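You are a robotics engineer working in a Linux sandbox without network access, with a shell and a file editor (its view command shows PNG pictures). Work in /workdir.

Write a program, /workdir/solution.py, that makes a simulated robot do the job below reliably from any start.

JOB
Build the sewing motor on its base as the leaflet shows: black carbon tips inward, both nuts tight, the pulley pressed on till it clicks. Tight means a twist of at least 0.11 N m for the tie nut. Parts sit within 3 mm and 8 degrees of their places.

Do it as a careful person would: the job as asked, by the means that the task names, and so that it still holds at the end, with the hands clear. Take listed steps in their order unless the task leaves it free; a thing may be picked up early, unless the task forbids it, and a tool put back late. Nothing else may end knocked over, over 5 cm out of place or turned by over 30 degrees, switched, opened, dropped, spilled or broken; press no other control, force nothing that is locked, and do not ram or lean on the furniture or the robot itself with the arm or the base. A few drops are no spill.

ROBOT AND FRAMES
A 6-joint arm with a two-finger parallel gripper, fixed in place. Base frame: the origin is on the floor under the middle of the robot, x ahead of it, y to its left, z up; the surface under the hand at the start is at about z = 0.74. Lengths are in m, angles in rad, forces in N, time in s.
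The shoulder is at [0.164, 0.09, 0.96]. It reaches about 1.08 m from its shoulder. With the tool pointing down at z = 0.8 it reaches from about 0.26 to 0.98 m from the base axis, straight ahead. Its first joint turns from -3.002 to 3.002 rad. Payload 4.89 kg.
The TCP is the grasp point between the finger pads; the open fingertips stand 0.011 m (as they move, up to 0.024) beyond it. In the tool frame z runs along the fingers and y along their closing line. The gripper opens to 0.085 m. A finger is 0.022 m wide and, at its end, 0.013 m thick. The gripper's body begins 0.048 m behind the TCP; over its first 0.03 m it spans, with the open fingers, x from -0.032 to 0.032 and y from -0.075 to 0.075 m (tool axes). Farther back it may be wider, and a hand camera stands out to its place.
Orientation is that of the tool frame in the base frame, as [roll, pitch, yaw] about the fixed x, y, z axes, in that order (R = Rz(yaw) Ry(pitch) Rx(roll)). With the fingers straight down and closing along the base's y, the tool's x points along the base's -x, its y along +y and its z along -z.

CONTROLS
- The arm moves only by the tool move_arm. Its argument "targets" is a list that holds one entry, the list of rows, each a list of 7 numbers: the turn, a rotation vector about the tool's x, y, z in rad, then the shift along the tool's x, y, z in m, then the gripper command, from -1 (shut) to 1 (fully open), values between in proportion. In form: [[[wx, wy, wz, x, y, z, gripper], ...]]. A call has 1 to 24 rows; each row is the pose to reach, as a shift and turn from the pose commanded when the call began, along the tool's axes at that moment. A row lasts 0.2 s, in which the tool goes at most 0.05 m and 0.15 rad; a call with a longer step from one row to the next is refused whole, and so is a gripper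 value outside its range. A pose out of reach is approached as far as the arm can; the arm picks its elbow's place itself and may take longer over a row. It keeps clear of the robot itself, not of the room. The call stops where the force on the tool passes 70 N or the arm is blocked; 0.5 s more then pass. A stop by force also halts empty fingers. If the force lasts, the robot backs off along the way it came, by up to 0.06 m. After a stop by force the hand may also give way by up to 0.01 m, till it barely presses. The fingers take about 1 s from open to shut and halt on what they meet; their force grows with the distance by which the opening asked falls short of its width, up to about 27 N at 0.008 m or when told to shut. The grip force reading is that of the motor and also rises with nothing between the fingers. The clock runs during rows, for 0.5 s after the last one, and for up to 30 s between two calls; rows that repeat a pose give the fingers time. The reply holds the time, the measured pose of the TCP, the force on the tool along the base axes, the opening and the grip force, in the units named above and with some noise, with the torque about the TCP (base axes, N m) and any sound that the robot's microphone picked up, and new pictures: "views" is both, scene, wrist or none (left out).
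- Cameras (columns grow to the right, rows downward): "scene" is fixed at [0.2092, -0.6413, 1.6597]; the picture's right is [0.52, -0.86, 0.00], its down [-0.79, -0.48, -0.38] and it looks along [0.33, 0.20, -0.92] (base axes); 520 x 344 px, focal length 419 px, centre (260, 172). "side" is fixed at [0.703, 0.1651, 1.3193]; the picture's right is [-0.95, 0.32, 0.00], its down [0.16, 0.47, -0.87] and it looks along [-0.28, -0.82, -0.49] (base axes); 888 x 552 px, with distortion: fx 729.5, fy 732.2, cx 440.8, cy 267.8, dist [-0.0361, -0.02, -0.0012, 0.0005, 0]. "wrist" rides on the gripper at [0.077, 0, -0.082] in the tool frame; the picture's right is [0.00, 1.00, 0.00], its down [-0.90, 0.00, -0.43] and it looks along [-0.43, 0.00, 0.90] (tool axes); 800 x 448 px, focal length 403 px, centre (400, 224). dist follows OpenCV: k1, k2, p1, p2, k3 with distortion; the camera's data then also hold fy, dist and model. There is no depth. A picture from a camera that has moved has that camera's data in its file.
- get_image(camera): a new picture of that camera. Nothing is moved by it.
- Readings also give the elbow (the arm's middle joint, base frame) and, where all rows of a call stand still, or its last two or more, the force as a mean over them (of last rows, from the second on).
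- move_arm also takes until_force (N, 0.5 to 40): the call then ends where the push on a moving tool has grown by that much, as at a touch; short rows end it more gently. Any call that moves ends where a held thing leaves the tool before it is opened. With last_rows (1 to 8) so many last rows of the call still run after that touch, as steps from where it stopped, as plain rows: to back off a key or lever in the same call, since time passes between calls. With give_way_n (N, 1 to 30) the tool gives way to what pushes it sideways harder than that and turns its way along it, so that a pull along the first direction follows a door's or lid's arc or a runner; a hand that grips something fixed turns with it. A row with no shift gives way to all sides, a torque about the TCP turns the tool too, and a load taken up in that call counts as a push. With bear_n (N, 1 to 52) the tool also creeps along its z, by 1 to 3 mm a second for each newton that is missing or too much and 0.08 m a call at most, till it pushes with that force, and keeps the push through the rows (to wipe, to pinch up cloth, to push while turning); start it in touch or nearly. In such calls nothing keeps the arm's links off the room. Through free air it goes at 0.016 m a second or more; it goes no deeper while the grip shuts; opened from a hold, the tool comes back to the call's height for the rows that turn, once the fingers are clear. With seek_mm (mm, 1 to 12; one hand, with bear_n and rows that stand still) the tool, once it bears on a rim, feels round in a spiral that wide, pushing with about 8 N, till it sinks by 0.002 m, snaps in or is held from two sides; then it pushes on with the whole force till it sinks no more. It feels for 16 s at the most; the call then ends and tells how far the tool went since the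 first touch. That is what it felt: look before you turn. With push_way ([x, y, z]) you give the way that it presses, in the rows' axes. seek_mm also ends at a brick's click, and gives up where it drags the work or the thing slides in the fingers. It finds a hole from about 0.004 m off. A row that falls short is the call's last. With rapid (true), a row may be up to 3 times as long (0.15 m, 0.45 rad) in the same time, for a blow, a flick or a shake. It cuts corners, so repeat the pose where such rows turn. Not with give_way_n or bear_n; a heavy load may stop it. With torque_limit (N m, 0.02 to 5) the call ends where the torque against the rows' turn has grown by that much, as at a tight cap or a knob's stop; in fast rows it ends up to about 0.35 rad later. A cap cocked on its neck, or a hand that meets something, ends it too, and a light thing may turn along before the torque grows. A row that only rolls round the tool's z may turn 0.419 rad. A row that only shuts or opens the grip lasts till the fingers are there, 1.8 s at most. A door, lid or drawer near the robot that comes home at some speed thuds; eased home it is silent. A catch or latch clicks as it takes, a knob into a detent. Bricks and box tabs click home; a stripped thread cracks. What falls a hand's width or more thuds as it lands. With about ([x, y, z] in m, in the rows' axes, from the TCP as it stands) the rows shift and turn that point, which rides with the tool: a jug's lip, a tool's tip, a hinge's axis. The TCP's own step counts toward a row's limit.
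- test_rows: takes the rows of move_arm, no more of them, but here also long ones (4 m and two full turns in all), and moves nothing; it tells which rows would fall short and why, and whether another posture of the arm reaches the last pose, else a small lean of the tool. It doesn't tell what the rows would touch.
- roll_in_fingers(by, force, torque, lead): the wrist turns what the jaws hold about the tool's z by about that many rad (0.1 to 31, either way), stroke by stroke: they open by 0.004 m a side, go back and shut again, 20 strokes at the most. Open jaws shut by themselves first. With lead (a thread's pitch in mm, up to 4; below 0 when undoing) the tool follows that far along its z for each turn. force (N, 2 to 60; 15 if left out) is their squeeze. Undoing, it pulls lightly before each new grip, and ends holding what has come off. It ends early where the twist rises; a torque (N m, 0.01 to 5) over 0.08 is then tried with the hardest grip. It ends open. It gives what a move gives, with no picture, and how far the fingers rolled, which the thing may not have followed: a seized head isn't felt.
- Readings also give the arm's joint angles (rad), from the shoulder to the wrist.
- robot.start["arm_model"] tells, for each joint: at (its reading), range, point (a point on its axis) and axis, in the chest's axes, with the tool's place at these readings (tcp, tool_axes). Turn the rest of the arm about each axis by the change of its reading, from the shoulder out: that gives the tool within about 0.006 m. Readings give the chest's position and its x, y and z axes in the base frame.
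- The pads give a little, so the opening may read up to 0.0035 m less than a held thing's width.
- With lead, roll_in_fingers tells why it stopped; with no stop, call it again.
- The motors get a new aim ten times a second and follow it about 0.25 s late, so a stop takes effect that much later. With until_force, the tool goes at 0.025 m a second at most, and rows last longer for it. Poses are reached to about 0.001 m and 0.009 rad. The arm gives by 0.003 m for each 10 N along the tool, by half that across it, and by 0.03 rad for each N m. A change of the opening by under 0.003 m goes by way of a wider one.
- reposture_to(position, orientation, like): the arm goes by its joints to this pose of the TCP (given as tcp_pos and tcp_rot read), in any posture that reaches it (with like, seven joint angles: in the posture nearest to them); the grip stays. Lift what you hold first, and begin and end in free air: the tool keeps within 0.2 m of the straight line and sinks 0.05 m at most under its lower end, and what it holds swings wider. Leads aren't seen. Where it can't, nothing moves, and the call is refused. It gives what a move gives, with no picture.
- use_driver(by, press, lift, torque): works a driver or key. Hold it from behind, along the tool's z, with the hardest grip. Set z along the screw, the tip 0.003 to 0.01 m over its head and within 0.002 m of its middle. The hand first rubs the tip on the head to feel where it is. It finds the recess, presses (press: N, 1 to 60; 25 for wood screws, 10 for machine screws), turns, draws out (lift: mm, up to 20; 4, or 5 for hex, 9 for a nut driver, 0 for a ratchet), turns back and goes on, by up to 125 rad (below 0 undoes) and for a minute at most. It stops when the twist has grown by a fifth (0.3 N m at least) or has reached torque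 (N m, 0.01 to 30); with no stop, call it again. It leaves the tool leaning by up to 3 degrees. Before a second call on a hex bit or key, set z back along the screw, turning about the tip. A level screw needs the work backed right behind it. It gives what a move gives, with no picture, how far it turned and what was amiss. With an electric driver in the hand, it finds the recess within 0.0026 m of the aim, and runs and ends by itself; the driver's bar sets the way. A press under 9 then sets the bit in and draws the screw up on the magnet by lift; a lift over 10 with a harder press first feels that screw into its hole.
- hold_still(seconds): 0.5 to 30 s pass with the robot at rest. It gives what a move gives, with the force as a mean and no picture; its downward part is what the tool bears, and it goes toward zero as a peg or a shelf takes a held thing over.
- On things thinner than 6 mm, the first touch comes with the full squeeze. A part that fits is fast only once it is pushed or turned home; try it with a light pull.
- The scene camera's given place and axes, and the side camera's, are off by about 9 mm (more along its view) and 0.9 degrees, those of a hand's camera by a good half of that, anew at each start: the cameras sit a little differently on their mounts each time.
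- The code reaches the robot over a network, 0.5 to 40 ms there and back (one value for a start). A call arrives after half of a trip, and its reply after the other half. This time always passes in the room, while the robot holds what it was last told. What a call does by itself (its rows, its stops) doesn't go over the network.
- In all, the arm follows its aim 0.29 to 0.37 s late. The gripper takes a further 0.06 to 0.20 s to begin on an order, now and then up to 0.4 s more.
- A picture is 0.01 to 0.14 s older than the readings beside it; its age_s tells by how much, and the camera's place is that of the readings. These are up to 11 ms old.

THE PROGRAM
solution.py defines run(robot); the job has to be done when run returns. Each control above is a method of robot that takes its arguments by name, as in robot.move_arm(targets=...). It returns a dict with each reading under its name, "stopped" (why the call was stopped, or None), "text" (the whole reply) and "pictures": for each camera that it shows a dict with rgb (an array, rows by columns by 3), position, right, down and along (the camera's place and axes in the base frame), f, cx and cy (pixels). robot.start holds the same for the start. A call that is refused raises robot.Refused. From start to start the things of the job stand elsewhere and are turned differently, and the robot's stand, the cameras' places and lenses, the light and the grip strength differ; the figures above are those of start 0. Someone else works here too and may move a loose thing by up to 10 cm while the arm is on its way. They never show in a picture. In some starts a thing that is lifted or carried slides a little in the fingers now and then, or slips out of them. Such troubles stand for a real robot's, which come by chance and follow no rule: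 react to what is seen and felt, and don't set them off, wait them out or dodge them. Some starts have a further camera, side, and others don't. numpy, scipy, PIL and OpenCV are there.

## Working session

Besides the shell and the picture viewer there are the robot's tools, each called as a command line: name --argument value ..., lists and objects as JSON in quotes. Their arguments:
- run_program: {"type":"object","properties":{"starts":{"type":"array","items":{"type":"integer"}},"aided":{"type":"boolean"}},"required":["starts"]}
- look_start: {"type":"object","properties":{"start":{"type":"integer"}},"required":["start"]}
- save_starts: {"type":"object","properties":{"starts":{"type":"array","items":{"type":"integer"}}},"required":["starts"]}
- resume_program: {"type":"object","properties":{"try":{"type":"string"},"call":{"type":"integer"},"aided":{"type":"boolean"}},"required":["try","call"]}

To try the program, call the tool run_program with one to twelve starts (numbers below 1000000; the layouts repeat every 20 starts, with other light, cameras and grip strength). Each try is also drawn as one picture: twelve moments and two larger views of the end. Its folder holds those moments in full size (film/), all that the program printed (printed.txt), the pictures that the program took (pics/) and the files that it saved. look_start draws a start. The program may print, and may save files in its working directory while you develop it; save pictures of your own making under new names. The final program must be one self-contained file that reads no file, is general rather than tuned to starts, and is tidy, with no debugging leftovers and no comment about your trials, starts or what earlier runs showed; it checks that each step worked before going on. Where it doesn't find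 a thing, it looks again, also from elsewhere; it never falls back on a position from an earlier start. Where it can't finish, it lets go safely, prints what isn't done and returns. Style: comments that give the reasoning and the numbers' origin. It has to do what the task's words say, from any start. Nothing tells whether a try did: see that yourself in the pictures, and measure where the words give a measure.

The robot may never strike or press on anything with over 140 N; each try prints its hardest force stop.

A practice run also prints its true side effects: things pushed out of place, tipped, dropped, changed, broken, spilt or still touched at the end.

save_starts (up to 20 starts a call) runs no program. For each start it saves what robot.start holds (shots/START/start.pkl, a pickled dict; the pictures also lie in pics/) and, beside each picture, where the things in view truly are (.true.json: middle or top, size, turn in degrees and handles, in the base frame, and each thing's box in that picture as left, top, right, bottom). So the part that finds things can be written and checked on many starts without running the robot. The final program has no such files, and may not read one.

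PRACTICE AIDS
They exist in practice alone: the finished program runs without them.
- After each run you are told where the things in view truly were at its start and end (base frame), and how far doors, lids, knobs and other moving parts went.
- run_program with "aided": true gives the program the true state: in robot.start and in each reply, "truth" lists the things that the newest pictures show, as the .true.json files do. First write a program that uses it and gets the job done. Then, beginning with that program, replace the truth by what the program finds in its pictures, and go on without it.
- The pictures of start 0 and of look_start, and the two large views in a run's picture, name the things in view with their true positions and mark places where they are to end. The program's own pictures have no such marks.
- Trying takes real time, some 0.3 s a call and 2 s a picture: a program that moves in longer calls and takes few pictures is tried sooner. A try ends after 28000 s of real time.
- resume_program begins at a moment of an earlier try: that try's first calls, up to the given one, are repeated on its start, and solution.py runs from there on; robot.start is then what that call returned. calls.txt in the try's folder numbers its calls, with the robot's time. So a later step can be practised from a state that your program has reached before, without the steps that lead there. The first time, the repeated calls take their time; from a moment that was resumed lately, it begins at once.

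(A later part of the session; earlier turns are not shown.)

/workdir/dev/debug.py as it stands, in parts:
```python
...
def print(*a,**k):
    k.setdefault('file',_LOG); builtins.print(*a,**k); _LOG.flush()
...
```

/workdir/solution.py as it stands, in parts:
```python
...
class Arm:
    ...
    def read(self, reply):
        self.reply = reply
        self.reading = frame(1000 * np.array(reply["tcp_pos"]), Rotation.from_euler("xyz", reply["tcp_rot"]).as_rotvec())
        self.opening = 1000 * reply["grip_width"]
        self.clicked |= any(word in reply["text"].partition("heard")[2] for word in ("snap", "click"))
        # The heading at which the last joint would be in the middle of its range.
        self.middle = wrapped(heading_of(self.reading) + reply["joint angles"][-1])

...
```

run_program --starts '[300,301,302,303,304,305,306,307,308,309,310,311]'

```text
start 300: the program ran to its end; ended at 1081 s after 335 calls; force stops 0; side effects: none; picture: runs/038_start300/film.png
truly, at the start (base frame, m): motor base middle [0.647, -0.435, 0.798], turned -122.0 degrees; carbon brush middle [0.446, -0.455, 0.758], turned -135.0 degrees; carbon brush middle [0.413, -0.489, 0.758], turned -135.0 degrees; field ring middle [0.548, -0.576, 0.761], turned 45.0 degrees; armature middle [0.485, -0.64, 0.799], turned 45.0 degrees; motor fan middle [0.488, -0.517, 0.752], turned 45.0 degrees; motor shell middle [0.425, -0.701, 0.78], turned -135.0 degrees; end cover middle [0.424, -0.588, 0.756], turned 45.0 degrees; tie nut middle [0.359, -0.544, 0.754], turned 45.0 degrees; tie nut middle [0.317, -0.587, 0.754], turned 45.0 degrees; belt pulley middle [0.358, -0.649, 0.754], turned 45.0 degrees
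truly, at the end (base frame, m): motor base middle [0.647, -0.435, 0.798], turned -122.0 degrees; carbon brush middle [0.633, -0.427, 0.773], turned 58.0 degrees; carbon brush middle [0.659, -0.443, 0.773], turned -122.0 degrees; field ring middle [0.647, -0.435, 0.804], turned 57.0 degrees; armature middle [0.647, -0.435, 0.814], turned -33.0 degrees; motor fan middle [0.646, -0.435, 0.829], turned -32.0 degrees; motor shell middle [0.646, -0.435, 0.804], turned 146.0 degrees; end cover middle [0.646, -0.435, 0.844], turned 58.0 degrees; tie nut middle [0.626, -0.467, 0.852], turned -54.0 degrees; tie nut middle [0.667, -0.403, 0.852], turned -105.0 degrees; belt pulley middle [0.647, -0.435, 0.864], turned 54.0 degrees; leaflet middle [0.796, -0.646, 0.873], turned -123.0 degrees; motor parts tray middle [0.437, -0.586, 0.754], turned -135.0 degrees; yellow t-shirt middle [0.994, -0.359, 0.777]
Starting the step afresh: stopped in row 9: the held thing left the tool; the commanded pose is now the measured one.
The motor is built.

start 301: the program ran to its end; ended at 1014 s after 315 calls; force stops 0; side effects: none; picture: runs/038_start301/film.png
truly, at the start (base frame, m): motor base middle [0.624, -0.426, 0.798], turned -155.0 degrees; carbon brush middle [0.45, -0.463, 0.758], turned -134.0 degrees; carbon brush middle [0.417, -0.498, 0.758], turned -134.0 degrees; field ring middle [0.553, -0.583, 0.761], turned 46.0 degrees; armature middle [0.491, -0.648, 0.799], turned 46.0 degrees; motor fan middle [0.492, -0.525, 0.752], turned 46.0 degrees; motor shell middle [0.432, -0.709, 0.78], turned -134.0 degrees; end cover middle [0.429, -0.596, 0.756], turned 46.0 degrees; tie nut middle [0.364, -0.553, 0.754], turned 46.0 degrees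; tie nut middle [0.322, -0.597, 0.754], turned 46.0 degrees; belt pulley middle [0.364, -0.658, 0.754], turned 46.0 degrees
truly, at the end (base frame, m): motor base middle [0.624, -0.426, 0.798], turned -155.0 degrees; carbon brush middle [0.618, -0.413, 0.773], turned 25.0 degrees; carbon brush middle [0.632, -0.44, 0.773], turned -154.0 degrees; field ring middle [0.625, -0.427, 0.804], turned 26.0 degrees; armature middle [0.624, -0.426, 0.814], turned 114.0 degrees; motor fan middle [0.624, -0.426, 0.829], turned 114.0 degrees; motor shell middle [0.625, -0.426, 0.804], turned -61.0 degrees; end cover middle [0.624, -0.426, 0.844], turned 25.0 degrees; tie nut middle [0.59, -0.442, 0.852], turned 96.0 degrees; tie nut middle [0.659, -0.41, 0.852], turned -131.0 degrees; belt pulley middle [0.624, -0.426, 0.864], turned 24.0 degrees; motor parts tray middle [0.442, -0.594, 0.754], turned -134.0 degrees; leaflet middle [0.702, -0.729, 0.873], turned -136.0 degrees; yellow t-shirt middle [0.994, -0.359, 0.777]
The motor is built.

start 302: the program ran to its end; ended at 1055 s after 316 calls; force stops 0; side effects: none; picture: runs/038_start302/film.png
truly, at the start (base frame, m): motor base middle [0.586, -0.401, 0.798], turned -133.0 degrees; carbon brush middle [0.445, -0.46, 0.758], turned -135.0 degrees; carbon brush middle [0.411, -0.494, 0.758], turned -135.0 degrees; field ring middle [0.546, -0.581, 0.761], turned 45.0 degrees; armature middle [0.482, -0.645, 0.799], turned 45.0 degrees; motor fan middle [0.486, -0.522, 0.752], turned 45.0 degrees; motor shell middle [0.422, -0.705, 0.78], turned -135.0 degrees; end cover middle [0.422, -0.592, 0.756], turned 45.0 degrees; tie nut middle [0.357, -0.548, 0.754], turned 45.0 degrees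; tie nut middle [0.315, -0.591, 0.754], turned 45.0 degrees; belt pulley middle [0.356, -0.653, 0.754], turned 45.0 degrees
truly, at the end (base frame, m): motor base middle [0.587, -0.401, 0.798], turned -133.0 degrees; carbon brush middle [0.575, -0.39, 0.773], turned 47.0 degrees; carbon brush middle [0.598, -0.411, 0.773], turned -133.0 degrees; field ring middle [0.587, -0.401, 0.804], turned 48.0 degrees; armature middle [0.587, -0.401, 0.814], turned -44.0 degrees; motor fan middle [0.586, -0.401, 0.829], turned -42.0 degrees; motor shell middle [0.587, -0.401, 0.804], turned 136.0 degrees; end cover middle [0.587, -0.401, 0.844], turned 47.0 degrees; tie nut middle [0.612, -0.373, 0.852], turned -81.0 degrees; tie nut middle [0.561, -0.429, 0.852], turned -63.0 degrees; belt pulley middle [0.587, -0.401, 0.864], turned 48.0 degrees; motor parts tray middle [0.435, -0.591, 0.754], turned -135.0 degrees; leaflet middle [0.719, -0.681, 0.873], turned -132.0 degrees
Starting the step afresh: the tie nut is not where it was.
The motor is built.

start 303: the program ran to its end; ended at 1051 s after 304 calls; force stops 0; side effects: none; picture: runs/038_start303/film.png
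truly, at the start (base frame, m): motor base middle [0.605, -0.425, 0.798], turned -127.0 degrees; carbon brush middle [0.446, -0.459, 0.758], turned -141.0 degrees; carbon brush middle [0.409, -0.489, 0.758], turned -141.0 degrees; field ring middle [0.532, -0.591, 0.761], turned 39.0 degrees; armature middle [0.462, -0.647, 0.799], turned 39.0 degrees; motor fan middle [0.48, -0.526, 0.752], turned 39.0 degrees; motor shell middle [0.396, -0.701, 0.78], turned -141.0 degrees; end cover middle [0.408, -0.588, 0.756], turned 39.0 degrees; tie nut middle [0.348, -0.537, 0.754], turned 39.0 degrees; tie nut middle [0.302, -0.575, 0.754], turned 39.0 degrees; belt pulley middle [0.335, -0.641, 0.754], turned 39.0 degrees
truly, at the end (base frame, m): motor base middle [0.605, -0.425, 0.798], turned -127.0 degrees; carbon brush middle [0.593, -0.416, 0.773], turned 53.0 degrees; carbon brush middle [0.617, -0.433, 0.773], turned -127.0 degrees; field ring middle [0.605, -0.425, 0.804], turned 54.0 degrees; armature middle [0.605, -0.425, 0.814], turned -36.0 degrees; motor fan middle [0.605, -0.425, 0.829], turned -36.0 degrees; motor shell middle [0.605, -0.425, 0.804], turned 145.0 degrees; end cover middle [0.605, -0.425, 0.844], turned 53.0 degrees; tie nut middle [0.582, -0.455, 0.852], turned -108.0 degrees; tie nut middle [0.628, -0.394, 0.852], turned -83.0 degrees; belt pulley middle [0.605, -0.425, 0.864], turned 49.0 degrees; leaflet middle [0.741, -0.673, 0.873], turned -144.0 degrees; motor parts tray middle [0.421, -0.588, 0.754], turned -141.0 degrees; yellow t-shirt middle [0.994, -0.359, 0.777]
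The motor is built.

start 304: the program ran to its end; ended at 1007 s after 301 calls; force stops 0; side effects: none; picture: runs/038_start304/film.png
truly, at the start (base frame, m): motor base middle [0.589, -0.428, 0.798], turned -132.0 degrees; carbon brush middle [0.438, -0.453, 0.758], turned -135.0 degrees; carbon brush middle [0.404, -0.487, 0.758], turned -135.0 degrees; field ring middle [0.538, -0.575, 0.761], turned 45.0 degrees; armature middle [0.474, -0.639, 0.799], turned 45.0 degrees; motor fan middle [0.479, -0.516, 0.752], turned 45.0 degrees; motor shell middle [0.414, -0.699, 0.78], turned -135.0 degrees; end cover middle [0.414, -0.585, 0.756], turned 45.0 degrees; tie nut middle [0.349, -0.541, 0.754], turned 45.0 degrees; tie nut middle [0.307, -0.584, 0.754], turned 45.0 degrees; belt pulley middle [0.348, -0.646, 0.754], turned 45.0 degrees; motor parts tray middle [0.427, -0.584, 0.754], turned -135.0 degrees
truly, at the end (base frame, m): motor base middle [0.589, -0.428, 0.798], turned -132.0 degrees; carbon brush middle [0.599, -0.438, 0.773], turned -132.0 degrees; carbon brush middle [0.578, -0.418, 0.773], turned 48.0 degrees; field ring middle [0.589, -0.428, 0.804], turned 48.0 degrees; armature middle [0.589, -0.428, 0.814], turned -42.0 degrees; motor fan middle [0.589, -0.428, 0.829], turned -42.0 degrees; motor shell middle [0.589, -0.428, 0.804], turned 140.0 degrees; end cover middle [0.589, -0.428, 0.844], turned 48.0 degrees; tie nut middle [0.614, -0.4, 0.852], turned -98.0 degrees; tie nut middle [0.563, -0.456, 0.852], turned -60.0 degrees; belt pulley middle [0.589, -0.428, 0.864], turned 40.0 degrees; motor parts tray middle [0.427, -0.584, 0.754], turned -135.0 degrees; leaflet middle [0.711, -0.718, 0.873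], turned -134.0 degrees
The motor is built.

start 305: the program ran to its end; ended at 1011 s after 314 calls; force stops 0; side effects: none; picture: runs/038_start305/film.png
truly, at the start (base frame, m): motor base middle [0.593, -0.369, 0.798], turned -152.0 degrees; carbon brush middle [0.442, -0.456, 0.758], turned -136.0 degrees; carbon brush middle [0.408, -0.489, 0.758], turned -136.0 degrees; field ring middle [0.54, -0.579, 0.761], turned 44.0 degrees; armature middle [0.476, -0.642, 0.799], turned 44.0 degrees; motor fan middle [0.482, -0.519, 0.752], turned 44.0 degrees; motor shell middle [0.415, -0.701, 0.78], turned -136.0 degrees; end cover middle [0.417, -0.588, 0.756], turned 44.0 degrees; tie nut middle [0.352, -0.543, 0.754], turned 44.0 degrees; tie nut middle [0.309, -0.584, 0.754], turned 44.0 degrees; belt pulley middle [0.349, -0.647, 0.754], turned 44.0 degrees; motor parts tray middle [0.429, -0.586, 0.754], turned -136.0 degrees; leaflet middle [0.797, -0.632, 0.873], turned -127.0 degrees
truly, at the end (base frame, m): motor base middle [0.593, -0.369, 0.798], turned -152.0 degrees; carbon brush middle [0.586, -0.356, 0.773], turned 27.0 degrees; carbon brush middle [0.6, -0.382, 0.773], turned -153.0 degrees; field ring middle [0.594, -0.369, 0.804], turned 28.0 degrees; armature middle [0.593, -0.368, 0.814], turned 118.0 degrees; motor fan middle [0.593, -0.369, 0.829], turned -49.0 degrees; motor shell middle [0.593, -0.369, 0.804], turned 121.0 degrees; end cover middle [0.593, -0.369, 0.844], turned 27.0 degrees; tie nut middle [0.627, -0.351, 0.852], turned -108.0 degrees; tie nut middle [0.56, -0.386, 0.852], turned -86.0 degrees; belt pulley middle [0.593, -0.368, 0.864], turned 29.0 degrees; leaflet middle [0.797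, -0.632, 0.873], turned -127.0 degrees; motor parts tray middle [0.429, -0.586, 0.754], turned -136.0 degrees; yellow t-shirt middle [0.994, -0.359, 0.777]
Starting the step afresh: the motor fan is not where it was.
The motor is built.

start 306: the program ran to its end; ended at 1028 s after 295 calls; force stops 0; side effects: none; picture: runs/038_start306/film.png
truly, at the start (base frame, m): motor base middle [0.605, -0.384, 0.798], turned -154.0 degrees; carbon brush middle [0.449, -0.464, 0.758], turned -135.0 degrees; carbon brush middle [0.415, -0.497, 0.758], turned -135.0 degrees; field ring middle [0.548, -0.586, 0.761], turned 45.0 degrees; armature middle [0.484, -0.649, 0.799], turned 45.0 degrees; motor fan middle [0.489, -0.526, 0.752], turned 45.0 degrees; motor shell middle [0.424, -0.709, 0.78], turned -135.0 degrees; end cover middle [0.424, -0.596, 0.756], turned 45.0 degrees; tie nut middle [0.36, -0.551, 0.754], turned 45.0 degrees; tie nut middle [0.317, -0.593, 0.754], turned 45.0 degrees; belt pulley middle [0.357, -0.656, 0.754], turned 45.0 degrees; motor parts tray middle [0.437, -0.594, 0.754], turned -135.0 degrees
truly, at the end (base frame, m): motor base middle [0.605, -0.383, 0.798], turned -155.0 degrees; carbon brush middle [0.598, -0.37, 0.773], turned 25.0 degrees; carbon brush middle [0.611, -0.397, 0.773], turned -155.0 degrees; field ring middle [0.604, -0.383, 0.804], turned 25.0 degrees; armature middle [0.605, -0.384, 0.814], turned 114.0 degrees; motor fan middle [0.605, -0.384, 0.829], turned 115.0 degrees; motor shell middle [0.605, -0.384, 0.804], turned -62.0 degrees; end cover middle [0.605, -0.383, 0.844], turned 25.0 degrees; tie nut middle [0.57, -0.4, 0.852], turned 85.0 degrees; tie nut middle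 [0.639, -0.367, 0.852], turned -112.0 degrees; belt pulley middle [0.605, -0.384, 0.864], turned -1.0 degrees; motor parts tray middle [0.437, -0.594, 0.754], turned -135.0 degrees; leaflet middle [0.703, -0.7, 0.873], turned -134.0 degrees; yellow t-shirt middle [0.994, -0.359, 0.777]
The motor is built.

start 307: the program ran to its end; ended at 1026 s after 324 calls; force stops 0; side effects: none; picture: runs/038_start307/film.png
truly, at the start (base frame, m): motor base middle [0.598, -0.381, 0.798], turned -130.0 degrees; carbon brush middle [0.445, -0.46, 0.758], turned -135.0 degrees; carbon brush middle [0.412, -0.494, 0.758], turned -135.0 degrees; field ring middle [0.546, -0.581, 0.761], turned 45.0 degrees; armature middle [0.482, -0.645, 0.799], turned 45.0 degrees; motor fan middle [0.486, -0.522, 0.752], turned 45.0 degrees; motor shell middle [0.422, -0.705, 0.78], turned -135.0 degrees; end cover middle [0.422, -0.592, 0.756], turned 45.0 degrees; tie nut middle [0.357, -0.548, 0.754], turned 45.0 degrees; tie nut middle [0.315, -0.59, 0.754], turned 45.0 degrees; belt pulley middle [0.356, -0.653, 0.754], turned 45.0 degrees; motor parts tray middle [0.435, -0.59, 0.754], turned -135.0 degrees
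truly, at the end (base frame, m): motor base middle [0.598, -0.381, 0.798], turned -130.0 degrees; carbon brush middle [0.586, -0.371, 0.773], turned 50.0 degrees; carbon brush middle [0.609, -0.39, 0.773], turned -130.0 degrees; field ring middle [0.598, -0.381, 0.804], turned 49.0 degrees; armature middle [0.598, -0.381, 0.814], turned -41.0 degrees; motor fan middle [0.598, -0.381, 0.829], turned -17.0 degrees; motor shell middle [0.597, -0.381, 0.804], turned 144.0 degrees; end cover middle [0.598, -0.381, 0.844], turned 50.0 degrees; tie nut middle [0.573, -0.41, 0.852], turned -58.0 degrees; tie nut middle [0.622, -0.351, 0.852], turned -104.0 degrees; belt pulley middle [0.598, -0.381, 0.864], turned 50.0 degrees; motor parts tray middle [0.435, -0.59, 0.754], turned -135.0 degrees; leaflet middle [0.738, -0.705, 0.873], turned -131.0 degrees; yellow t-shirt middle [0.994, -0.359, 0.777]
Starting the step afresh: the motor fan is not where it was.
The motor is built.

start 308: the program ran to its end; ended at 1537 s after 418 calls; force stops 0; side effects: none; picture: runs/038_start308/film.png
truly, at the start (base frame, m): motor base middle [0.578, -0.381, 0.798], turned -170.0 degrees; carbon brush middle [0.445, -0.46, 0.758], turned -135.0 degrees; carbon brush middle [0.412, -0.494, 0.758], turned -135.0 degrees; field ring middle [0.546, -0.581, 0.761], turned 45.0 degrees; armature middle [0.482, -0.645, 0.799], turned 45.0 degrees; motor fan middle [0.486, -0.522, 0.752], turned 45.0 degrees; motor shell middle [0.422, -0.705, 0.78], turned -135.0 degrees; end cover middle [0.422, -0.592, 0.756], turned 45.0 degrees; tie nut middle [0.357, -0.548, 0.754], turned 45.0 degrees; tie nut middle [0.315, -0.59, 0.754], turned 45.0 degrees;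 belt pulley middle [0.356, -0.653, 0.754], turned 45.0 degrees; motor parts tray middle [0.435, -0.59, 0.754], turned -135.0 degrees
truly, at the end (base frame, m): motor base middle [0.578, -0.38, 0.798], turned -170.0 degrees; carbon brush middle [0.58, -0.395, 0.773], turned -170.0 degrees; carbon brush middle [0.575, -0.366, 0.773], turned 10.0 degrees; field ring middle [0.578, -0.38, 0.804], turned 10.0 degrees; armature middle [0.578, -0.381, 0.814], turned 112.0 degrees; motor fan middle [0.578, -0.381, 0.829], turned 100.0 degrees; motor shell middle [0.578, -0.38, 0.804], turned -82.0 degrees; end cover middle [0.578, -0.381, 0.844], turned 10.0 degrees; tie nut middle [0.615, -0.374, 0.852], turned 44.0 degrees; tie nut middle [0.541, -0.387, 0.852], turned 82.0 degrees; belt pulley middle [0.578, -0.381, 0.864], turned 179.0 degrees; motor parts tray middle [0.435, -0.59, 0.754], turned -135.0 degrees; leaflet middle [0.772, -0.67, 0.873], turned -140.0 degrees
Starting the step afresh: stopped in row 5: the held thing left the tool; the commanded pose is now the measured one.
Starting the step afresh: stopped in row 8: the held thing left the tool; the commanded pose is now the measured one.
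The motor is built.

start 309: the program ran to its end; ended at 1020 s after 306 calls; force stops 0; side effects: none; picture: runs/038_start309/film.png
truly, at the start (base frame, m): motor base middle [0.617, -0.416, 0.798], turned -151.0 degrees; carbon brush middle [0.445, -0.46, 0.758], turned -135.0 degrees; carbon brush middle [0.412, -0.494, 0.758], turned -135.0 degrees; field ring middle [0.546, -0.581, 0.761], turned 45.0 degrees; armature middle [0.482, -0.645, 0.799], turned 45.0 degrees; motor fan middle [0.486, -0.522, 0.752], turned 45.0 degrees; motor shell middle [0.422, -0.705, 0.78], turned -135.0 degrees; end cover middle [0.422, -0.592, 0.756], turned 45.0 degrees; tie nut middle [0.357, -0.548, 0.754], turned 45.0 degrees; tie nut middle [0.315, -0.59, 0.754], turned 45.0 degrees; belt pulley middle [0.356, -0.653, 0.754], turned 45.0 degrees; motor parts tray middle [0.435, -0.59, 0.754], turned -135.0 degrees; leaflet middle [0.694, -0.711, 0.873], turned -134.0 degrees
truly, at the end (base frame, m): motor base middle [0.617, -0.416, 0.798], turned -152.0 degrees; carbon brush middle [0.609, -0.402, 0.773], turned 29.0 degrees; carbon brush middle [0.624, -0.429, 0.773], turned -152.0 degrees; field ring middle [0.616, -0.416, 0.804], turned 26.0 degrees; armature middle [0.617, -0.416, 0.814], turned 115.0 degrees; motor fan middle [0.617, -0.417, 0.829], turned 118.0 degrees; motor shell middle [0.616, -0.416, 0.804], turned 115.0 degrees; end cover middle [0.616, -0.416, 0.844], turned 28.0 degrees; tie nut middle [0.583, -0.434, 0.852], turned -80.0 degrees; tie nut middle [0.65, -0.398, 0.852], turned -133.0 degrees; belt pulley middle [0.617, -0.416, 0.864], turned 50.0 degrees; leaflet middle [0.694, -0.711, 0.873], turned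 -134.0 degrees; motor parts tray middle [0.435, -0.59, 0.754], turned -135.0 degrees; yellow t-shirt middle [0.994, -0.359, 0.777]
The motor is built.

start 310: the program ran to its end; ended at 1041 s after 309 calls; force stops 0; side effects: none; picture: runs/038_start310/film.png
truly, at the start (base frame, m): motor base middle [0.621, -0.44, 0.798], turned -148.0 degrees; carbon brush middle [0.445, -0.46, 0.758], turned -135.0 degrees; carbon brush middle [0.411, -0.494, 0.758], turned -135.0 degrees; field ring middle [0.546, -0.581, 0.761], turned 45.0 degrees; armature middle [0.482, -0.645, 0.799], turned 45.0 degrees; motor fan middle [0.486, -0.522, 0.752], turned 45.0 degrees; motor shell middle [0.422, -0.705, 0.78], turned -135.0 degrees; end cover middle [0.422, -0.592, 0.756], turned 45.0 degrees; tie nut middle [0.357, -0.548, 0.754], turned 45.0 degrees; tie nut middle [0.315, -0.591, 0.754], turned 45.0 degrees; belt pulley middle [0.356, -0.653, 0.754], turned 45.0 degrees
truly, at the end (base frame, m): motor base middle [0.621, -0.44, 0.798], turned -149.0 degrees; carbon brush middle [0.613, -0.427, 0.773], turned 31.0 degrees; carbon brush middle [0.629, -0.453, 0.773], turned -148.0 degrees; field ring middle [0.621, -0.44, 0.804], turned 31.0 degrees; armature middle [0.621, -0.44, 0.814], turned -59.0 degrees; motor fan middle [0.621, -0.44, 0.829], turned 122.0 degrees; motor shell middle [0.621, -0.44, 0.804], turned 123.0 degrees; end cover middle [0.62, -0.44, 0.844], turned 31.0 degrees; tie nut middle [0.588, -0.46, 0.852], turned -68.0 degrees; tie nut middle [0.653, -0.42, 0.852], turned -124.0 degrees; belt pulley middle [0.621, -0.44, 0.864], turned 32.0 degrees; leaflet middle [0.778, -0.66, 0.873], turned -135.0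 degrees; motor parts tray middle [0.435, -0.59, 0.754], turned -135.0 degrees; yellow t-shirt middle [0.994, -0.359, 0.777]
The motor is built.

start 311: the program ran to its end; ended at 1488 s after 434 calls; force stops 0; side effects: none; picture: runs/038_start311/film.png
truly, at the start (base frame, m): motor base middle [0.611, -0.424, 0.798], turned -165.0 degrees; carbon brush middle [0.445, -0.46, 0.758], turned -135.0 degrees; carbon brush middle [0.412, -0.494, 0.758], turned -135.0 degrees; field ring middle [0.546, -0.581, 0.761], turned 45.0 degrees; armature middle [0.482, -0.645, 0.799], turned 45.0 degrees; motor fan middle [0.486, -0.522, 0.752], turned 45.0 degrees; motor shell middle [0.422, -0.705, 0.78], turned -135.0 degrees; end cover middle [0.422, -0.592, 0.756], turned 45.0 degrees; tie nut middle [0.357, -0.548, 0.754], turned 45.0 degrees; tie nut middle [0.315, -0.59, 0.754], turned 45.0 degrees; belt pulley middle [0.356, -0.653, 0.754], turned 45.0 degrees; motor parts tray middle [0.435, -0.59, 0.754], turned -135.0 degrees
truly, at the end (base frame, m): motor base middle [0.611, -0.424, 0.798], turned -165.0 degrees; carbon brush middle [0.607, -0.409, 0.773], turned 16.0 degrees; carbon brush middle [0.616, -0.439, 0.773], turned -165.0 degrees; field ring middle [0.612, -0.424, 0.804], turned 15.0 degrees; armature middle [0.611, -0.424, 0.814], turned 105.0 degrees; motor fan middle [0.612, -0.424, 0.829], turned -2.0 degrees; motor shell middle [0.611, -0.424, 0.804], turned -73.0 degrees; end cover middle [0.612, -0.424, 0.844], turned 15.0 degrees; tie nut middle [0.648, -0.414, 0.852], turned 48.0 degrees; tie nut middle [0.574, -0.434, 0.852], turned 88.0 degrees; belt pulley middle [0.611, -0.424, 0.864], turned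 -9.0 degrees; leaflet middle [0.785, -0.642, 0.873], turned -140.0 degrees; motor parts tray middle [0.435, -0.59, 0.754], turned -135.0 degrees; yellow t-shirt middle [0.994, -0.359, 0.777]
Starting the step afresh: the motor fan is not where it was.
The motor is built.
```

View /workdir/runs/038_start308/film.png

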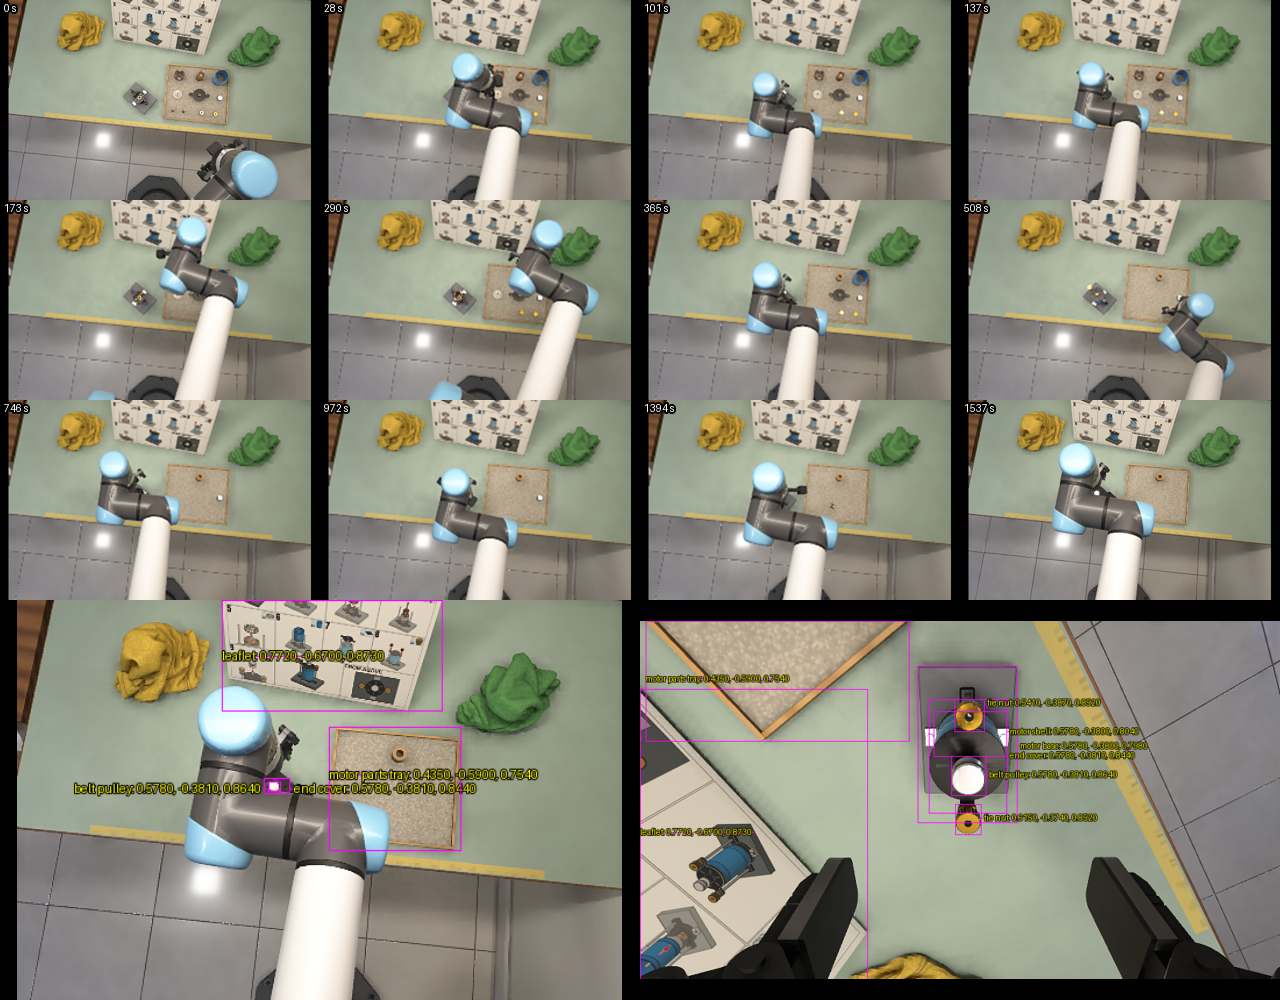

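run_program --starts '[211,312,313,314,315,316,317,318,319]'

```text
start 211: the program ran to its end; ended at 959 s after 308 calls; force stops 0; side effects: none; picture: runs/039_start211/film.png
truly, at the start (base frame, m): motor base middle [0.611, -0.425, 0.798], turned -165.0 degrees; carbon brush middle [0.445, -0.46, 0.758], turned -135.0 degrees; carbon brush middle [0.411, -0.494, 0.758], turned -135.0 degrees; field ring middle [0.546, -0.581, 0.761], turned 45.0 degrees; armature middle [0.482, -0.645, 0.799], turned 45.0 degrees; motor fan middle [0.486, -0.522, 0.752], turned 45.0 degrees; motor shell middle [0.422, -0.705, 0.78], turned -135.0 degrees; end cover middle [0.422, -0.592, 0.756], turned 45.0 degrees; tie nut middle [0.357, -0.548, 0.754], turned 45.0 degrees; tie nut middle [0.315, -0.591, 0.754], turned 45.0 degrees; belt pulley middle [0.356, -0.653, 0.754], turned 45.0 degrees
truly, at the end (base frame, m): motor base middle [0.611, -0.424, 0.798], turned -165.0 degrees; carbon brush middle [0.606, -0.409, 0.773], turned 16.0 degrees; carbon brush middle [0.615, -0.439, 0.773], turned -165.0 degrees; field ring middle [0.611, -0.425, 0.804], turned 13.0 degrees; armature middle [0.611, -0.424, 0.815], turned 102.0 degrees; motor fan middle [0.611, -0.424, 0.829], turned 105.0 degrees; motor shell middle [0.611, -0.424, 0.804], turned -74.0 degrees; end cover middle [0.611, -0.424, 0.844], turned 15.0 degrees; tie nut middle [0.574, -0.434, 0.852], turned 86.0 degrees; tie nut middle [0.648, -0.414, 0.852], turned 30.0 degrees; belt pulley middle [0.611, -0.424, 0.864], turned 42.0 degrees; leaflet middle [0.785, -0.642, 0.873], turned -140.0 degrees; motor parts tray middle [0.435, -0.59, 0.754], turned -135.0 degrees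; yellow t-shirt middle [0.994, -0.359, 0.777]
The motor is built.

start 312: the program ran to its end; ended at 986 s after 299 calls; force stops 0; side effects: none; picture: runs/039_start312/film.png
truly, at the start (base frame, m): motor base middle [0.583, -0.396, 0.798], turned -155.0 degrees; carbon brush middle [0.445, -0.46, 0.758], turned -135.0 degrees; carbon brush middle [0.412, -0.494, 0.758], turned -135.0 degrees; field ring middle [0.546, -0.581, 0.761], turned 45.0 degrees; armature middle [0.482, -0.645, 0.799], turned 45.0 degrees; motor fan middle [0.486, -0.522, 0.752], turned 45.0 degrees; motor shell middle [0.422, -0.705, 0.78], turned -135.0 degrees; end cover middle [0.422, -0.592, 0.756], turned 45.0 degrees; tie nut middle [0.357, -0.548, 0.754], turned 45.0 degrees; tie nut middle [0.315, -0.59, 0.754], turned 45.0 degrees; belt pulley middle [0.356, -0.653, 0.754], turned 45.0 degrees
truly, at the end (base frame, m): motor base middle [0.583, -0.396, 0.798], turned -155.0 degrees; carbon brush middle [0.576, -0.383, 0.773], turned 24.0 degrees; carbon brush middle [0.589, -0.41, 0.773], turned -153.0 degrees; field ring middle [0.583, -0.397, 0.804], turned 25.0 degrees; armature middle [0.583, -0.396, 0.814], turned 115.0 degrees; motor fan middle [0.583, -0.396, 0.829], turned 94.0 degrees; motor shell middle [0.583, -0.397, 0.804], turned -67.0 degrees; end cover middle [0.583, -0.397, 0.844], turned 25.0 degrees; tie nut middle [0.549, -0.413, 0.852], turned 97.0 degrees; tie nut middle [0.617, -0.38, 0.852], turned -119.0 degrees; belt pulley middle [0.583, -0.396, 0.864], turned 55.0 degrees; motor parts tray middle [0.435, -0.59, 0.754], turned -135.0 degrees; leaflet middle [0.698, -0.688, 0.873], turned -138.0 degrees
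The motor is built.

start 313: the program ran to its end; ended at 1011 s after 308 calls; force stops 0; side effects: none; picture: runs/039_start313/film.png
truly, at the start (base frame, m): motor base middle [0.624, -0.428, 0.798], turned -129.0 degrees; carbon brush middle [0.445, -0.46, 0.758], turned -135.0 degrees; carbon brush middle [0.412, -0.494, 0.758], turned -135.0 degrees; field ring middle [0.546, -0.581, 0.761], turned 45.0 degrees; armature middle [0.482, -0.645, 0.799], turned 45.0 degrees; motor fan middle [0.486, -0.522, 0.752], turned 45.0 degrees; motor shell middle [0.422, -0.705, 0.78], turned -135.0 degrees; end cover middle [0.422, -0.592, 0.756], turned 45.0 degrees; tie nut middle [0.357, -0.548, 0.754], turned 45.0 degrees; tie nut middle [0.315, -0.59, 0.754], turned 45.0 degrees; belt pulley middle [0.356, -0.653, 0.754], turned 45.0 degrees; motor parts tray middle [0.435, -0.59, 0.754], turned -135.0 degrees; leaflet middle [0.705, -0.699, 0.873], turned -129.0 degrees
truly, at the end (base frame, m): motor base middle [0.624, -0.428, 0.798], turned -129.0 degrees; carbon brush middle [0.612, -0.418, 0.773], turned 51.0 degrees; carbon brush middle [0.636, -0.437, 0.773], turned -129.0 degrees; field ring middle [0.624, -0.428, 0.804], turned 51.0 degrees; armature middle [0.624, -0.428, 0.814], turned -39.0 degrees; motor fan middle [0.624, -0.428, 0.829], turned -39.0 degrees; motor shell middle [0.625, -0.428, 0.804], turned 143.0 degrees; end cover middle [0.624, -0.428, 0.844], turned 50.0 degrees; tie nut middle [0.6, -0.457, 0.852], turned -53.0 degrees; tie nut middle [0.648, -0.398, 0.852], turned -93.0 degrees; belt pulley middle [0.624, -0.428, 0.864], turned 49.0 degrees; leaflet middle [0.705, -0.699, 0.873], turned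 -129.0 degrees; motor parts tray middle [0.435, -0.59, 0.754], turned -135.0 degrees; yellow t-shirt middle [0.994, -0.359, 0.777]
The motor is built.

start 314: the program ran to its end; ended at 1322 s after 361 calls; force stops 0; side effects: none; picture: runs/039_start314/film.png
truly, at the start (base frame, m): motor base middle [0.586, -0.397, 0.798], turned -146.0 degrees; carbon brush middle [0.445, -0.46, 0.758], turned -135.0 degrees; carbon brush middle [0.411, -0.494, 0.758], turned -135.0 degrees; field ring middle [0.546, -0.581, 0.761], turned 45.0 degrees; armature middle [0.482, -0.645, 0.799], turned 45.0 degrees; motor fan middle [0.486, -0.522, 0.752], turned 45.0 degrees; motor shell middle [0.422, -0.705, 0.78], turned -135.0 degrees; end cover middle [0.422, -0.592, 0.756], turned 45.0 degrees; tie nut middle [0.357, -0.548, 0.754], turned 45.0 degrees; tie nut middle [0.315, -0.591, 0.754], turned 45.0 degrees; belt pulley middle [0.356, -0.653, 0.754], turned 45.0 degrees
truly, at the end (base frame, m): motor base middle [0.586, -0.397, 0.798], turned -146.0 degrees; carbon brush middle [0.577, -0.384, 0.773], turned 34.0 degrees; carbon brush middle [0.594, -0.411, 0.773], turned -147.0 degrees; field ring middle [0.586, -0.397, 0.804], turned 34.0 degrees; armature middle [0.586, -0.397, 0.814], turned -56.0 degrees; motor fan middle [0.586, -0.397, 0.829], turned -55.0 degrees; motor shell middle [0.586, -0.397, 0.804], turned 121.0 degrees; end cover middle [0.586, -0.397, 0.844], turned 34.0 degrees; tie nut middle [0.554, -0.419, 0.852], turned -78.0 degrees; tie nut middle [0.617, -0.376, 0.852], turned -103.0 degrees; belt pulley middle [0.586, -0.397, 0.864], turned 34.0 degrees; leaflet middle [0.78, -0.619, 0.873], turned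 -141.0 degrees; motor parts tray middle [0.435, -0.591, 0.754], turned -135.0 degrees
The motor is built.

start 315: the program ran to its end; ended at 1079 s after 318 calls; force stops 0; side effects: none; picture: runs/039_start315/film.png
truly, at the start (base frame, m): motor base middle [0.602, -0.421, 0.798], turned -149.0 degrees; carbon brush middle [0.445, -0.46, 0.758], turned -135.0 degrees; carbon brush middle [0.412, -0.494, 0.758], turned -135.0 degrees; field ring middle [0.546, -0.581, 0.761], turned 45.0 degrees; armature middle [0.482, -0.645, 0.799], turned 45.0 degrees; motor fan middle [0.486, -0.522, 0.752], turned 45.0 degrees; motor shell middle [0.422, -0.705, 0.78], turned -135.0 degrees; end cover middle [0.422, -0.592, 0.756], turned 45.0 degrees; tie nut middle [0.357, -0.548, 0.754], turned 45.0 degrees; tie nut middle [0.315, -0.59, 0.754], turned 45.0 degrees; belt pulley middle [0.356, -0.653, 0.754], turned 45.0 degrees; motor parts tray middle [0.435, -0.59, 0.754], turned -135.0 degrees
truly, at the end (base frame, m): motor base middle [0.602, -0.42, 0.798], turned -149.0 degrees; carbon brush middle [0.594, -0.407, 0.773], turned 31.0 degrees; carbon brush middle [0.61, -0.434, 0.773], turned -149.0 degrees; field ring middle [0.602, -0.421, 0.804], turned 30.0 degrees; armature middle [0.602, -0.42, 0.814], turned -60.0 degrees; motor fan middle [0.602, -0.42, 0.829], turned 121.0 degrees; motor shell middle [0.602, -0.42, 0.804], turned 121.0 degrees; end cover middle [0.603, -0.42, 0.844], turned 31.0 degrees; tie nut middle [0.635, -0.401, 0.852], turned -106.0 degrees; tie nut middle [0.57, -0.44, 0.852], turned -134.0 degrees; belt pulley middle [0.602, -0.42, 0.864], turned 11.0 degrees; leaflet middle [0.674, -0.697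, 0.873], turned -135.0 degrees; motor parts tray middle [0.435, -0.59, 0.754], turned -135.0 degrees; yellow t-shirt middle [0.994, -0.359, 0.777]
The motor is built.

start 316: the program ran to its end; ended at 1033 s after 317 calls; force stops 0; side effects: none; picture: runs/039_start316/film.png
truly, at the start (base frame, m): motor base middle [0.607, -0.411, 0.798], turned -122.0 degrees; carbon brush middle [0.445, -0.46, 0.758], turned -135.0 degrees; carbon brush middle [0.411, -0.494, 0.758], turned -135.0 degrees; field ring middle [0.546, -0.581, 0.761], turned 45.0 degrees; armature middle [0.482, -0.645, 0.799], turned 45.0 degrees; motor fan middle [0.486, -0.522, 0.752], turned 45.0 degrees; motor shell middle [0.422, -0.705, 0.78], turned -135.0 degrees; end cover middle [0.422, -0.592, 0.756], turned 45.0 degrees; tie nut middle [0.357, -0.548, 0.754], turned 45.0 degrees; tie nut middle [0.315, -0.591, 0.754], turned 45.0 degrees; belt pulley middle [0.356, -0.653, 0.754], turned 45.0 degrees
truly, at the end (base frame, m): motor base middle [0.607, -0.411, 0.798], turned -122.0 degrees; carbon brush middle [0.595, -0.403, 0.773], turned 58.0 degrees; carbon brush middle [0.62, -0.42, 0.773], turned -122.0 degrees; field ring middle [0.607, -0.411, 0.804], turned 58.0 degrees; armature middle [0.607, -0.411, 0.814], turned -33.0 degrees; motor fan middle [0.607, -0.411, 0.829], turned -21.0 degrees; motor shell middle [0.607, -0.411, 0.804], turned 146.0 degrees; end cover middle [0.607, -0.412, 0.844], turned 58.0 degrees; tie nut middle [0.587, -0.443, 0.852], turned -42.0 degrees; tie nut middle [0.627, -0.379, 0.852], turned -76.0 degrees; belt pulley middle [0.607, -0.411, 0.864], turned 57.0 degrees; leaflet middle [0.714, -0.669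, 0.873], turned -133.0 degrees; motor parts tray middle [0.435, -0.591, 0.754], turned -135.0 degrees; yellow t-shirt middle [0.994, -0.359, 0.777]
Starting the step afresh: the tie nut is not where it was.
The motor is built.

start 317: the program ran to its end; ended at 1142 s after 310 calls; force stops 0; side effects: none; picture: runs/039_start317/film.png
truly, at the start (base frame, m): motor base middle [0.628, -0.412, 0.798], turned -105.0 degrees; carbon brush middle [0.445, -0.462, 0.758], turned -135.0 degrees; carbon brush middle [0.411, -0.495, 0.758], turned -135.0 degrees; field ring middle [0.546, -0.583, 0.761], turned 45.0 degrees; armature middle [0.482, -0.647, 0.799], turned 45.0 degrees; motor fan middle [0.486, -0.524, 0.752], turned 45.0 degrees; motor shell middle [0.422, -0.707, 0.78], turned -135.0 degrees; end cover middle [0.422, -0.594, 0.756], turned 45.0 degrees; tie nut middle [0.357, -0.55, 0.754], turned 45.0 degrees; tie nut middle [0.314, -0.592, 0.754], turned 45.0 degrees; belt pulley middle [0.355, -0.654, 0.754], turned 45.0 degrees; motor parts tray middle [0.435, -0.592, 0.754], turned -135.0 degrees
truly, at the end (base frame, m): motor base middle [0.628, -0.412, 0.798], turned -106.0 degrees; carbon brush middle [0.614, -0.408, 0.773], turned 74.0 degrees; carbon brush middle [0.642, -0.417, 0.773], turned -106.0 degrees; field ring middle [0.628, -0.413, 0.804], turned 74.0 degrees; armature middle [0.629, -0.412, 0.814], turned -16.0 degrees; motor fan middle [0.628, -0.412, 0.829], turned -16.0 degrees; motor shell middle [0.628, -0.412, 0.804], turned 165.0 degrees; end cover middle [0.628, -0.412, 0.844], turned 74.0 degrees; tie nut middle [0.638, -0.376, 0.852], turned -65.0 degrees; tie nut middle [0.618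, -0.449, 0.852], turned -75.0 degrees; belt pulley middle [0.628, -0.412, 0.864], turned -81.0 degrees; leaflet middle [0.721, -0.72, 0.873], turned -148.0 degrees; motor parts tray middle [0.435, -0.592, 0.754], turned -135.0 degrees; yellow t-shirt middle [0.994, -0.359, 0.777]
The motor is built.

start 318: the program ran to its end; ended at 955 s after 297 calls; force stops 0; side effects: none; picture: runs/039_start318/film.png
truly, at the start (base frame, m): motor base middle [0.61, -0.434, 0.798], turned -147.0 degrees; carbon brush middle [0.458, -0.474, 0.758], turned -138.0 degrees; carbon brush middle [0.422, -0.506, 0.758], turned -138.0 degrees; field ring middle [0.551, -0.601, 0.761], turned 42.0 degrees; armature middle [0.484, -0.661, 0.799], turned 42.0 degrees; motor fan middle [0.496, -0.538, 0.752], turned 42.0 degrees; motor shell middle [0.42, -0.717, 0.78], turned -138.0 degrees; end cover middle [0.427, -0.604, 0.756], turned 42.0 degrees; tie nut middle [0.365, -0.557, 0.754], turned 42.0 degrees; tie nut middle [0.32, -0.597, 0.754], turned 42.0 degrees; belt pulley middle [0.357, -0.661, 0.754], turned 42.0 degrees; motor parts tray middle [0.44, -0.604, 0.754], turned -138.0 degrees
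truly, at the end (base frame, m): motor base middle [0.61, -0.434, 0.798], turned -147.0 degrees; carbon brush middle [0.601, -0.421, 0.773], turned 33.0 degrees; carbon brush middle [0.618, -0.446, 0.773], turned -147.0 degrees; field ring middle [0.61, -0.434, 0.804], turned 33.0 degrees; armature middle [0.61, -0.434, 0.814], turned -57.0 degrees; motor fan middle [0.61, -0.435, 0.829], turned -57.0 degrees; motor shell middle [0.61, -0.435, 0.804], turned 126.0 degrees; end cover middle [0.61, -0.434, 0.844], turned 33.0 degrees; tie nut middle [0.578, -0.455, 0.852], turned -87.0 degrees; tie nut middle [0.642, -0.413, 0.852], turned -101.0 degrees; belt pulley middle [0.61, -0.434, 0.864], turned 57.0 degrees; leaflet middle [0.757, -0.659, 0.873], turned -133.0 degrees; motor parts tray middle [0.44, -0.604, 0.754], turned -138.0 degrees; yellow t-shirt middle [0.994, -0.359, 0.777]
The motor is built.

start 319: the program ran to its end; ended at 1249 s after 381 calls; force stops 0; side effects: none; picture: runs/039_start319/film.png
truly, at the start (base frame, m): motor base middle [0.611, -0.396, 0.798], turned -132.0 degrees; carbon brush middle [0.445, -0.46, 0.758], turned -135.0 degrees; carbon brush middle [0.412, -0.494, 0.758], turned -135.0 degrees; field ring middle [0.546, -0.581, 0.761], turned 45.0 degrees; armature middle [0.482, -0.645, 0.799], turned 45.0 degrees; motor fan middle [0.486, -0.522, 0.752], turned 45.0 degrees; motor shell middle [0.422, -0.705, 0.78], turned -135.0 degrees; end cover middle [0.422, -0.592, 0.756], turned 45.0 degrees; tie nut middle [0.357, -0.548, 0.754], turned 45.0 degrees; tie nut middle [0.315, -0.59, 0.754], turned 45.0 degrees; belt pulley middle [0.356, -0.653, 0.754], turned 45.0 degrees
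truly, at the end (base frame, m): motor base middle [0.611, -0.396, 0.798], turned -132.0 degrees; carbon brush middle [0.599, -0.386, 0.773], turned 49.0 degrees; carbon brush middle [0.622, -0.406, 0.773], turned -131.0 degrees; field ring middle [0.611, -0.396, 0.804], turned 48.0 degrees; armature middle [0.611, -0.396, 0.814], turned -43.0 degrees; motor fan middle [0.611, -0.396, 0.829], turned -42.0 degrees; motor shell middle [0.611, -0.396, 0.804], turned 137.0 degrees; end cover middle [0.611, -0.396, 0.844], turned 48.0 degrees; tie nut middle [0.636, -0.368, 0.852], turned -93.0 degrees; tie nut middle [0.586, -0.424, 0.852], turned -62.0 degrees; belt pulley middle [0.611, -0.396, 0.864], turned 19.0 degrees; leaflet middle [0.788, -0.647, 0.873], turned -128.0 degrees; motor parts tray middle [0.435, -0.59, 0.754], turned -135.0 degrees; yellow t-shirt middle [0.994, -0.359, 0.777]
Starting the step afresh: stopped in row 12: the held thing left the tool; the commanded pose is now the measured one.
Starting the step afresh: the end cover has left the fingers.
The motor is built.
```

```bash
cd /workdir && md5sum solution.py && wc -l solution.py && python3 -c "import ast;ast.parse(open('solution.py').read());print('parses')" && grep -nE "truth|open\(|pickle|imwrite|\.save\(|np\.load|TODO|debug" solution.py | head; ls -d */ | head -50; sed -n 1,50p solution.py
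```

```text
7fc170dd3bd6d0b762e05da04a908538  solution.py
1684 solution.py
parses
dev/
pics/
runs/
shots/
start0/
v/
"""Builds the sewing motor: brushes, field ring, armature, fan, shell, cover, nuts and pulley.

The hand camera is first calibrated over the tray's felt, and each thing is found by fitting a
model of its edges to the pictures. In the leaflet's order, each part is then taken, brought over
its seat by eye, lowered by feel, and measured again once it is let go. A part that has been moved
or has fallen is searched for and, if need be, stood up again.

Lengths are in mm and angles in rad, unless stated otherwise.
"""

import itertools
import re
from contextlib import suppress
from copy import copy

import cv2
import numpy as np
from scipy.optimize import least_squares
from scipy.spatial import cKDTree
from scipy.spatial.transform import Rotation

BENCH_Z = 740.0  # the bench top, as the task gives it
FELT = 5.5       # the tray's felt lies this far above the bench
QUARTER = np.pi / 2


# ---------------------------------------------------------------- frames

def frame(xyz=(0, 0, 0), turn=(0, 0, 0)):
    """A 4 x 4 pose from a shift and a rotation vector."""
    pose = np.eye(4)
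    pose[:3, :3] = Rotation.from_rotvec(turn).as_matrix()
    pose[:3, 3] = xyz
    return pose


def upright(xyz, yaw=0.0):
    return frame(xyz, (0, 0, yaw))


def inverse(pose):
    return np.linalg.inv(pose)


def carry(pose, points):
    return points @ pose[:3, :3].T + pose[:3, 3]


def shifted(pose, by):
    return frame(by) @ pose
```

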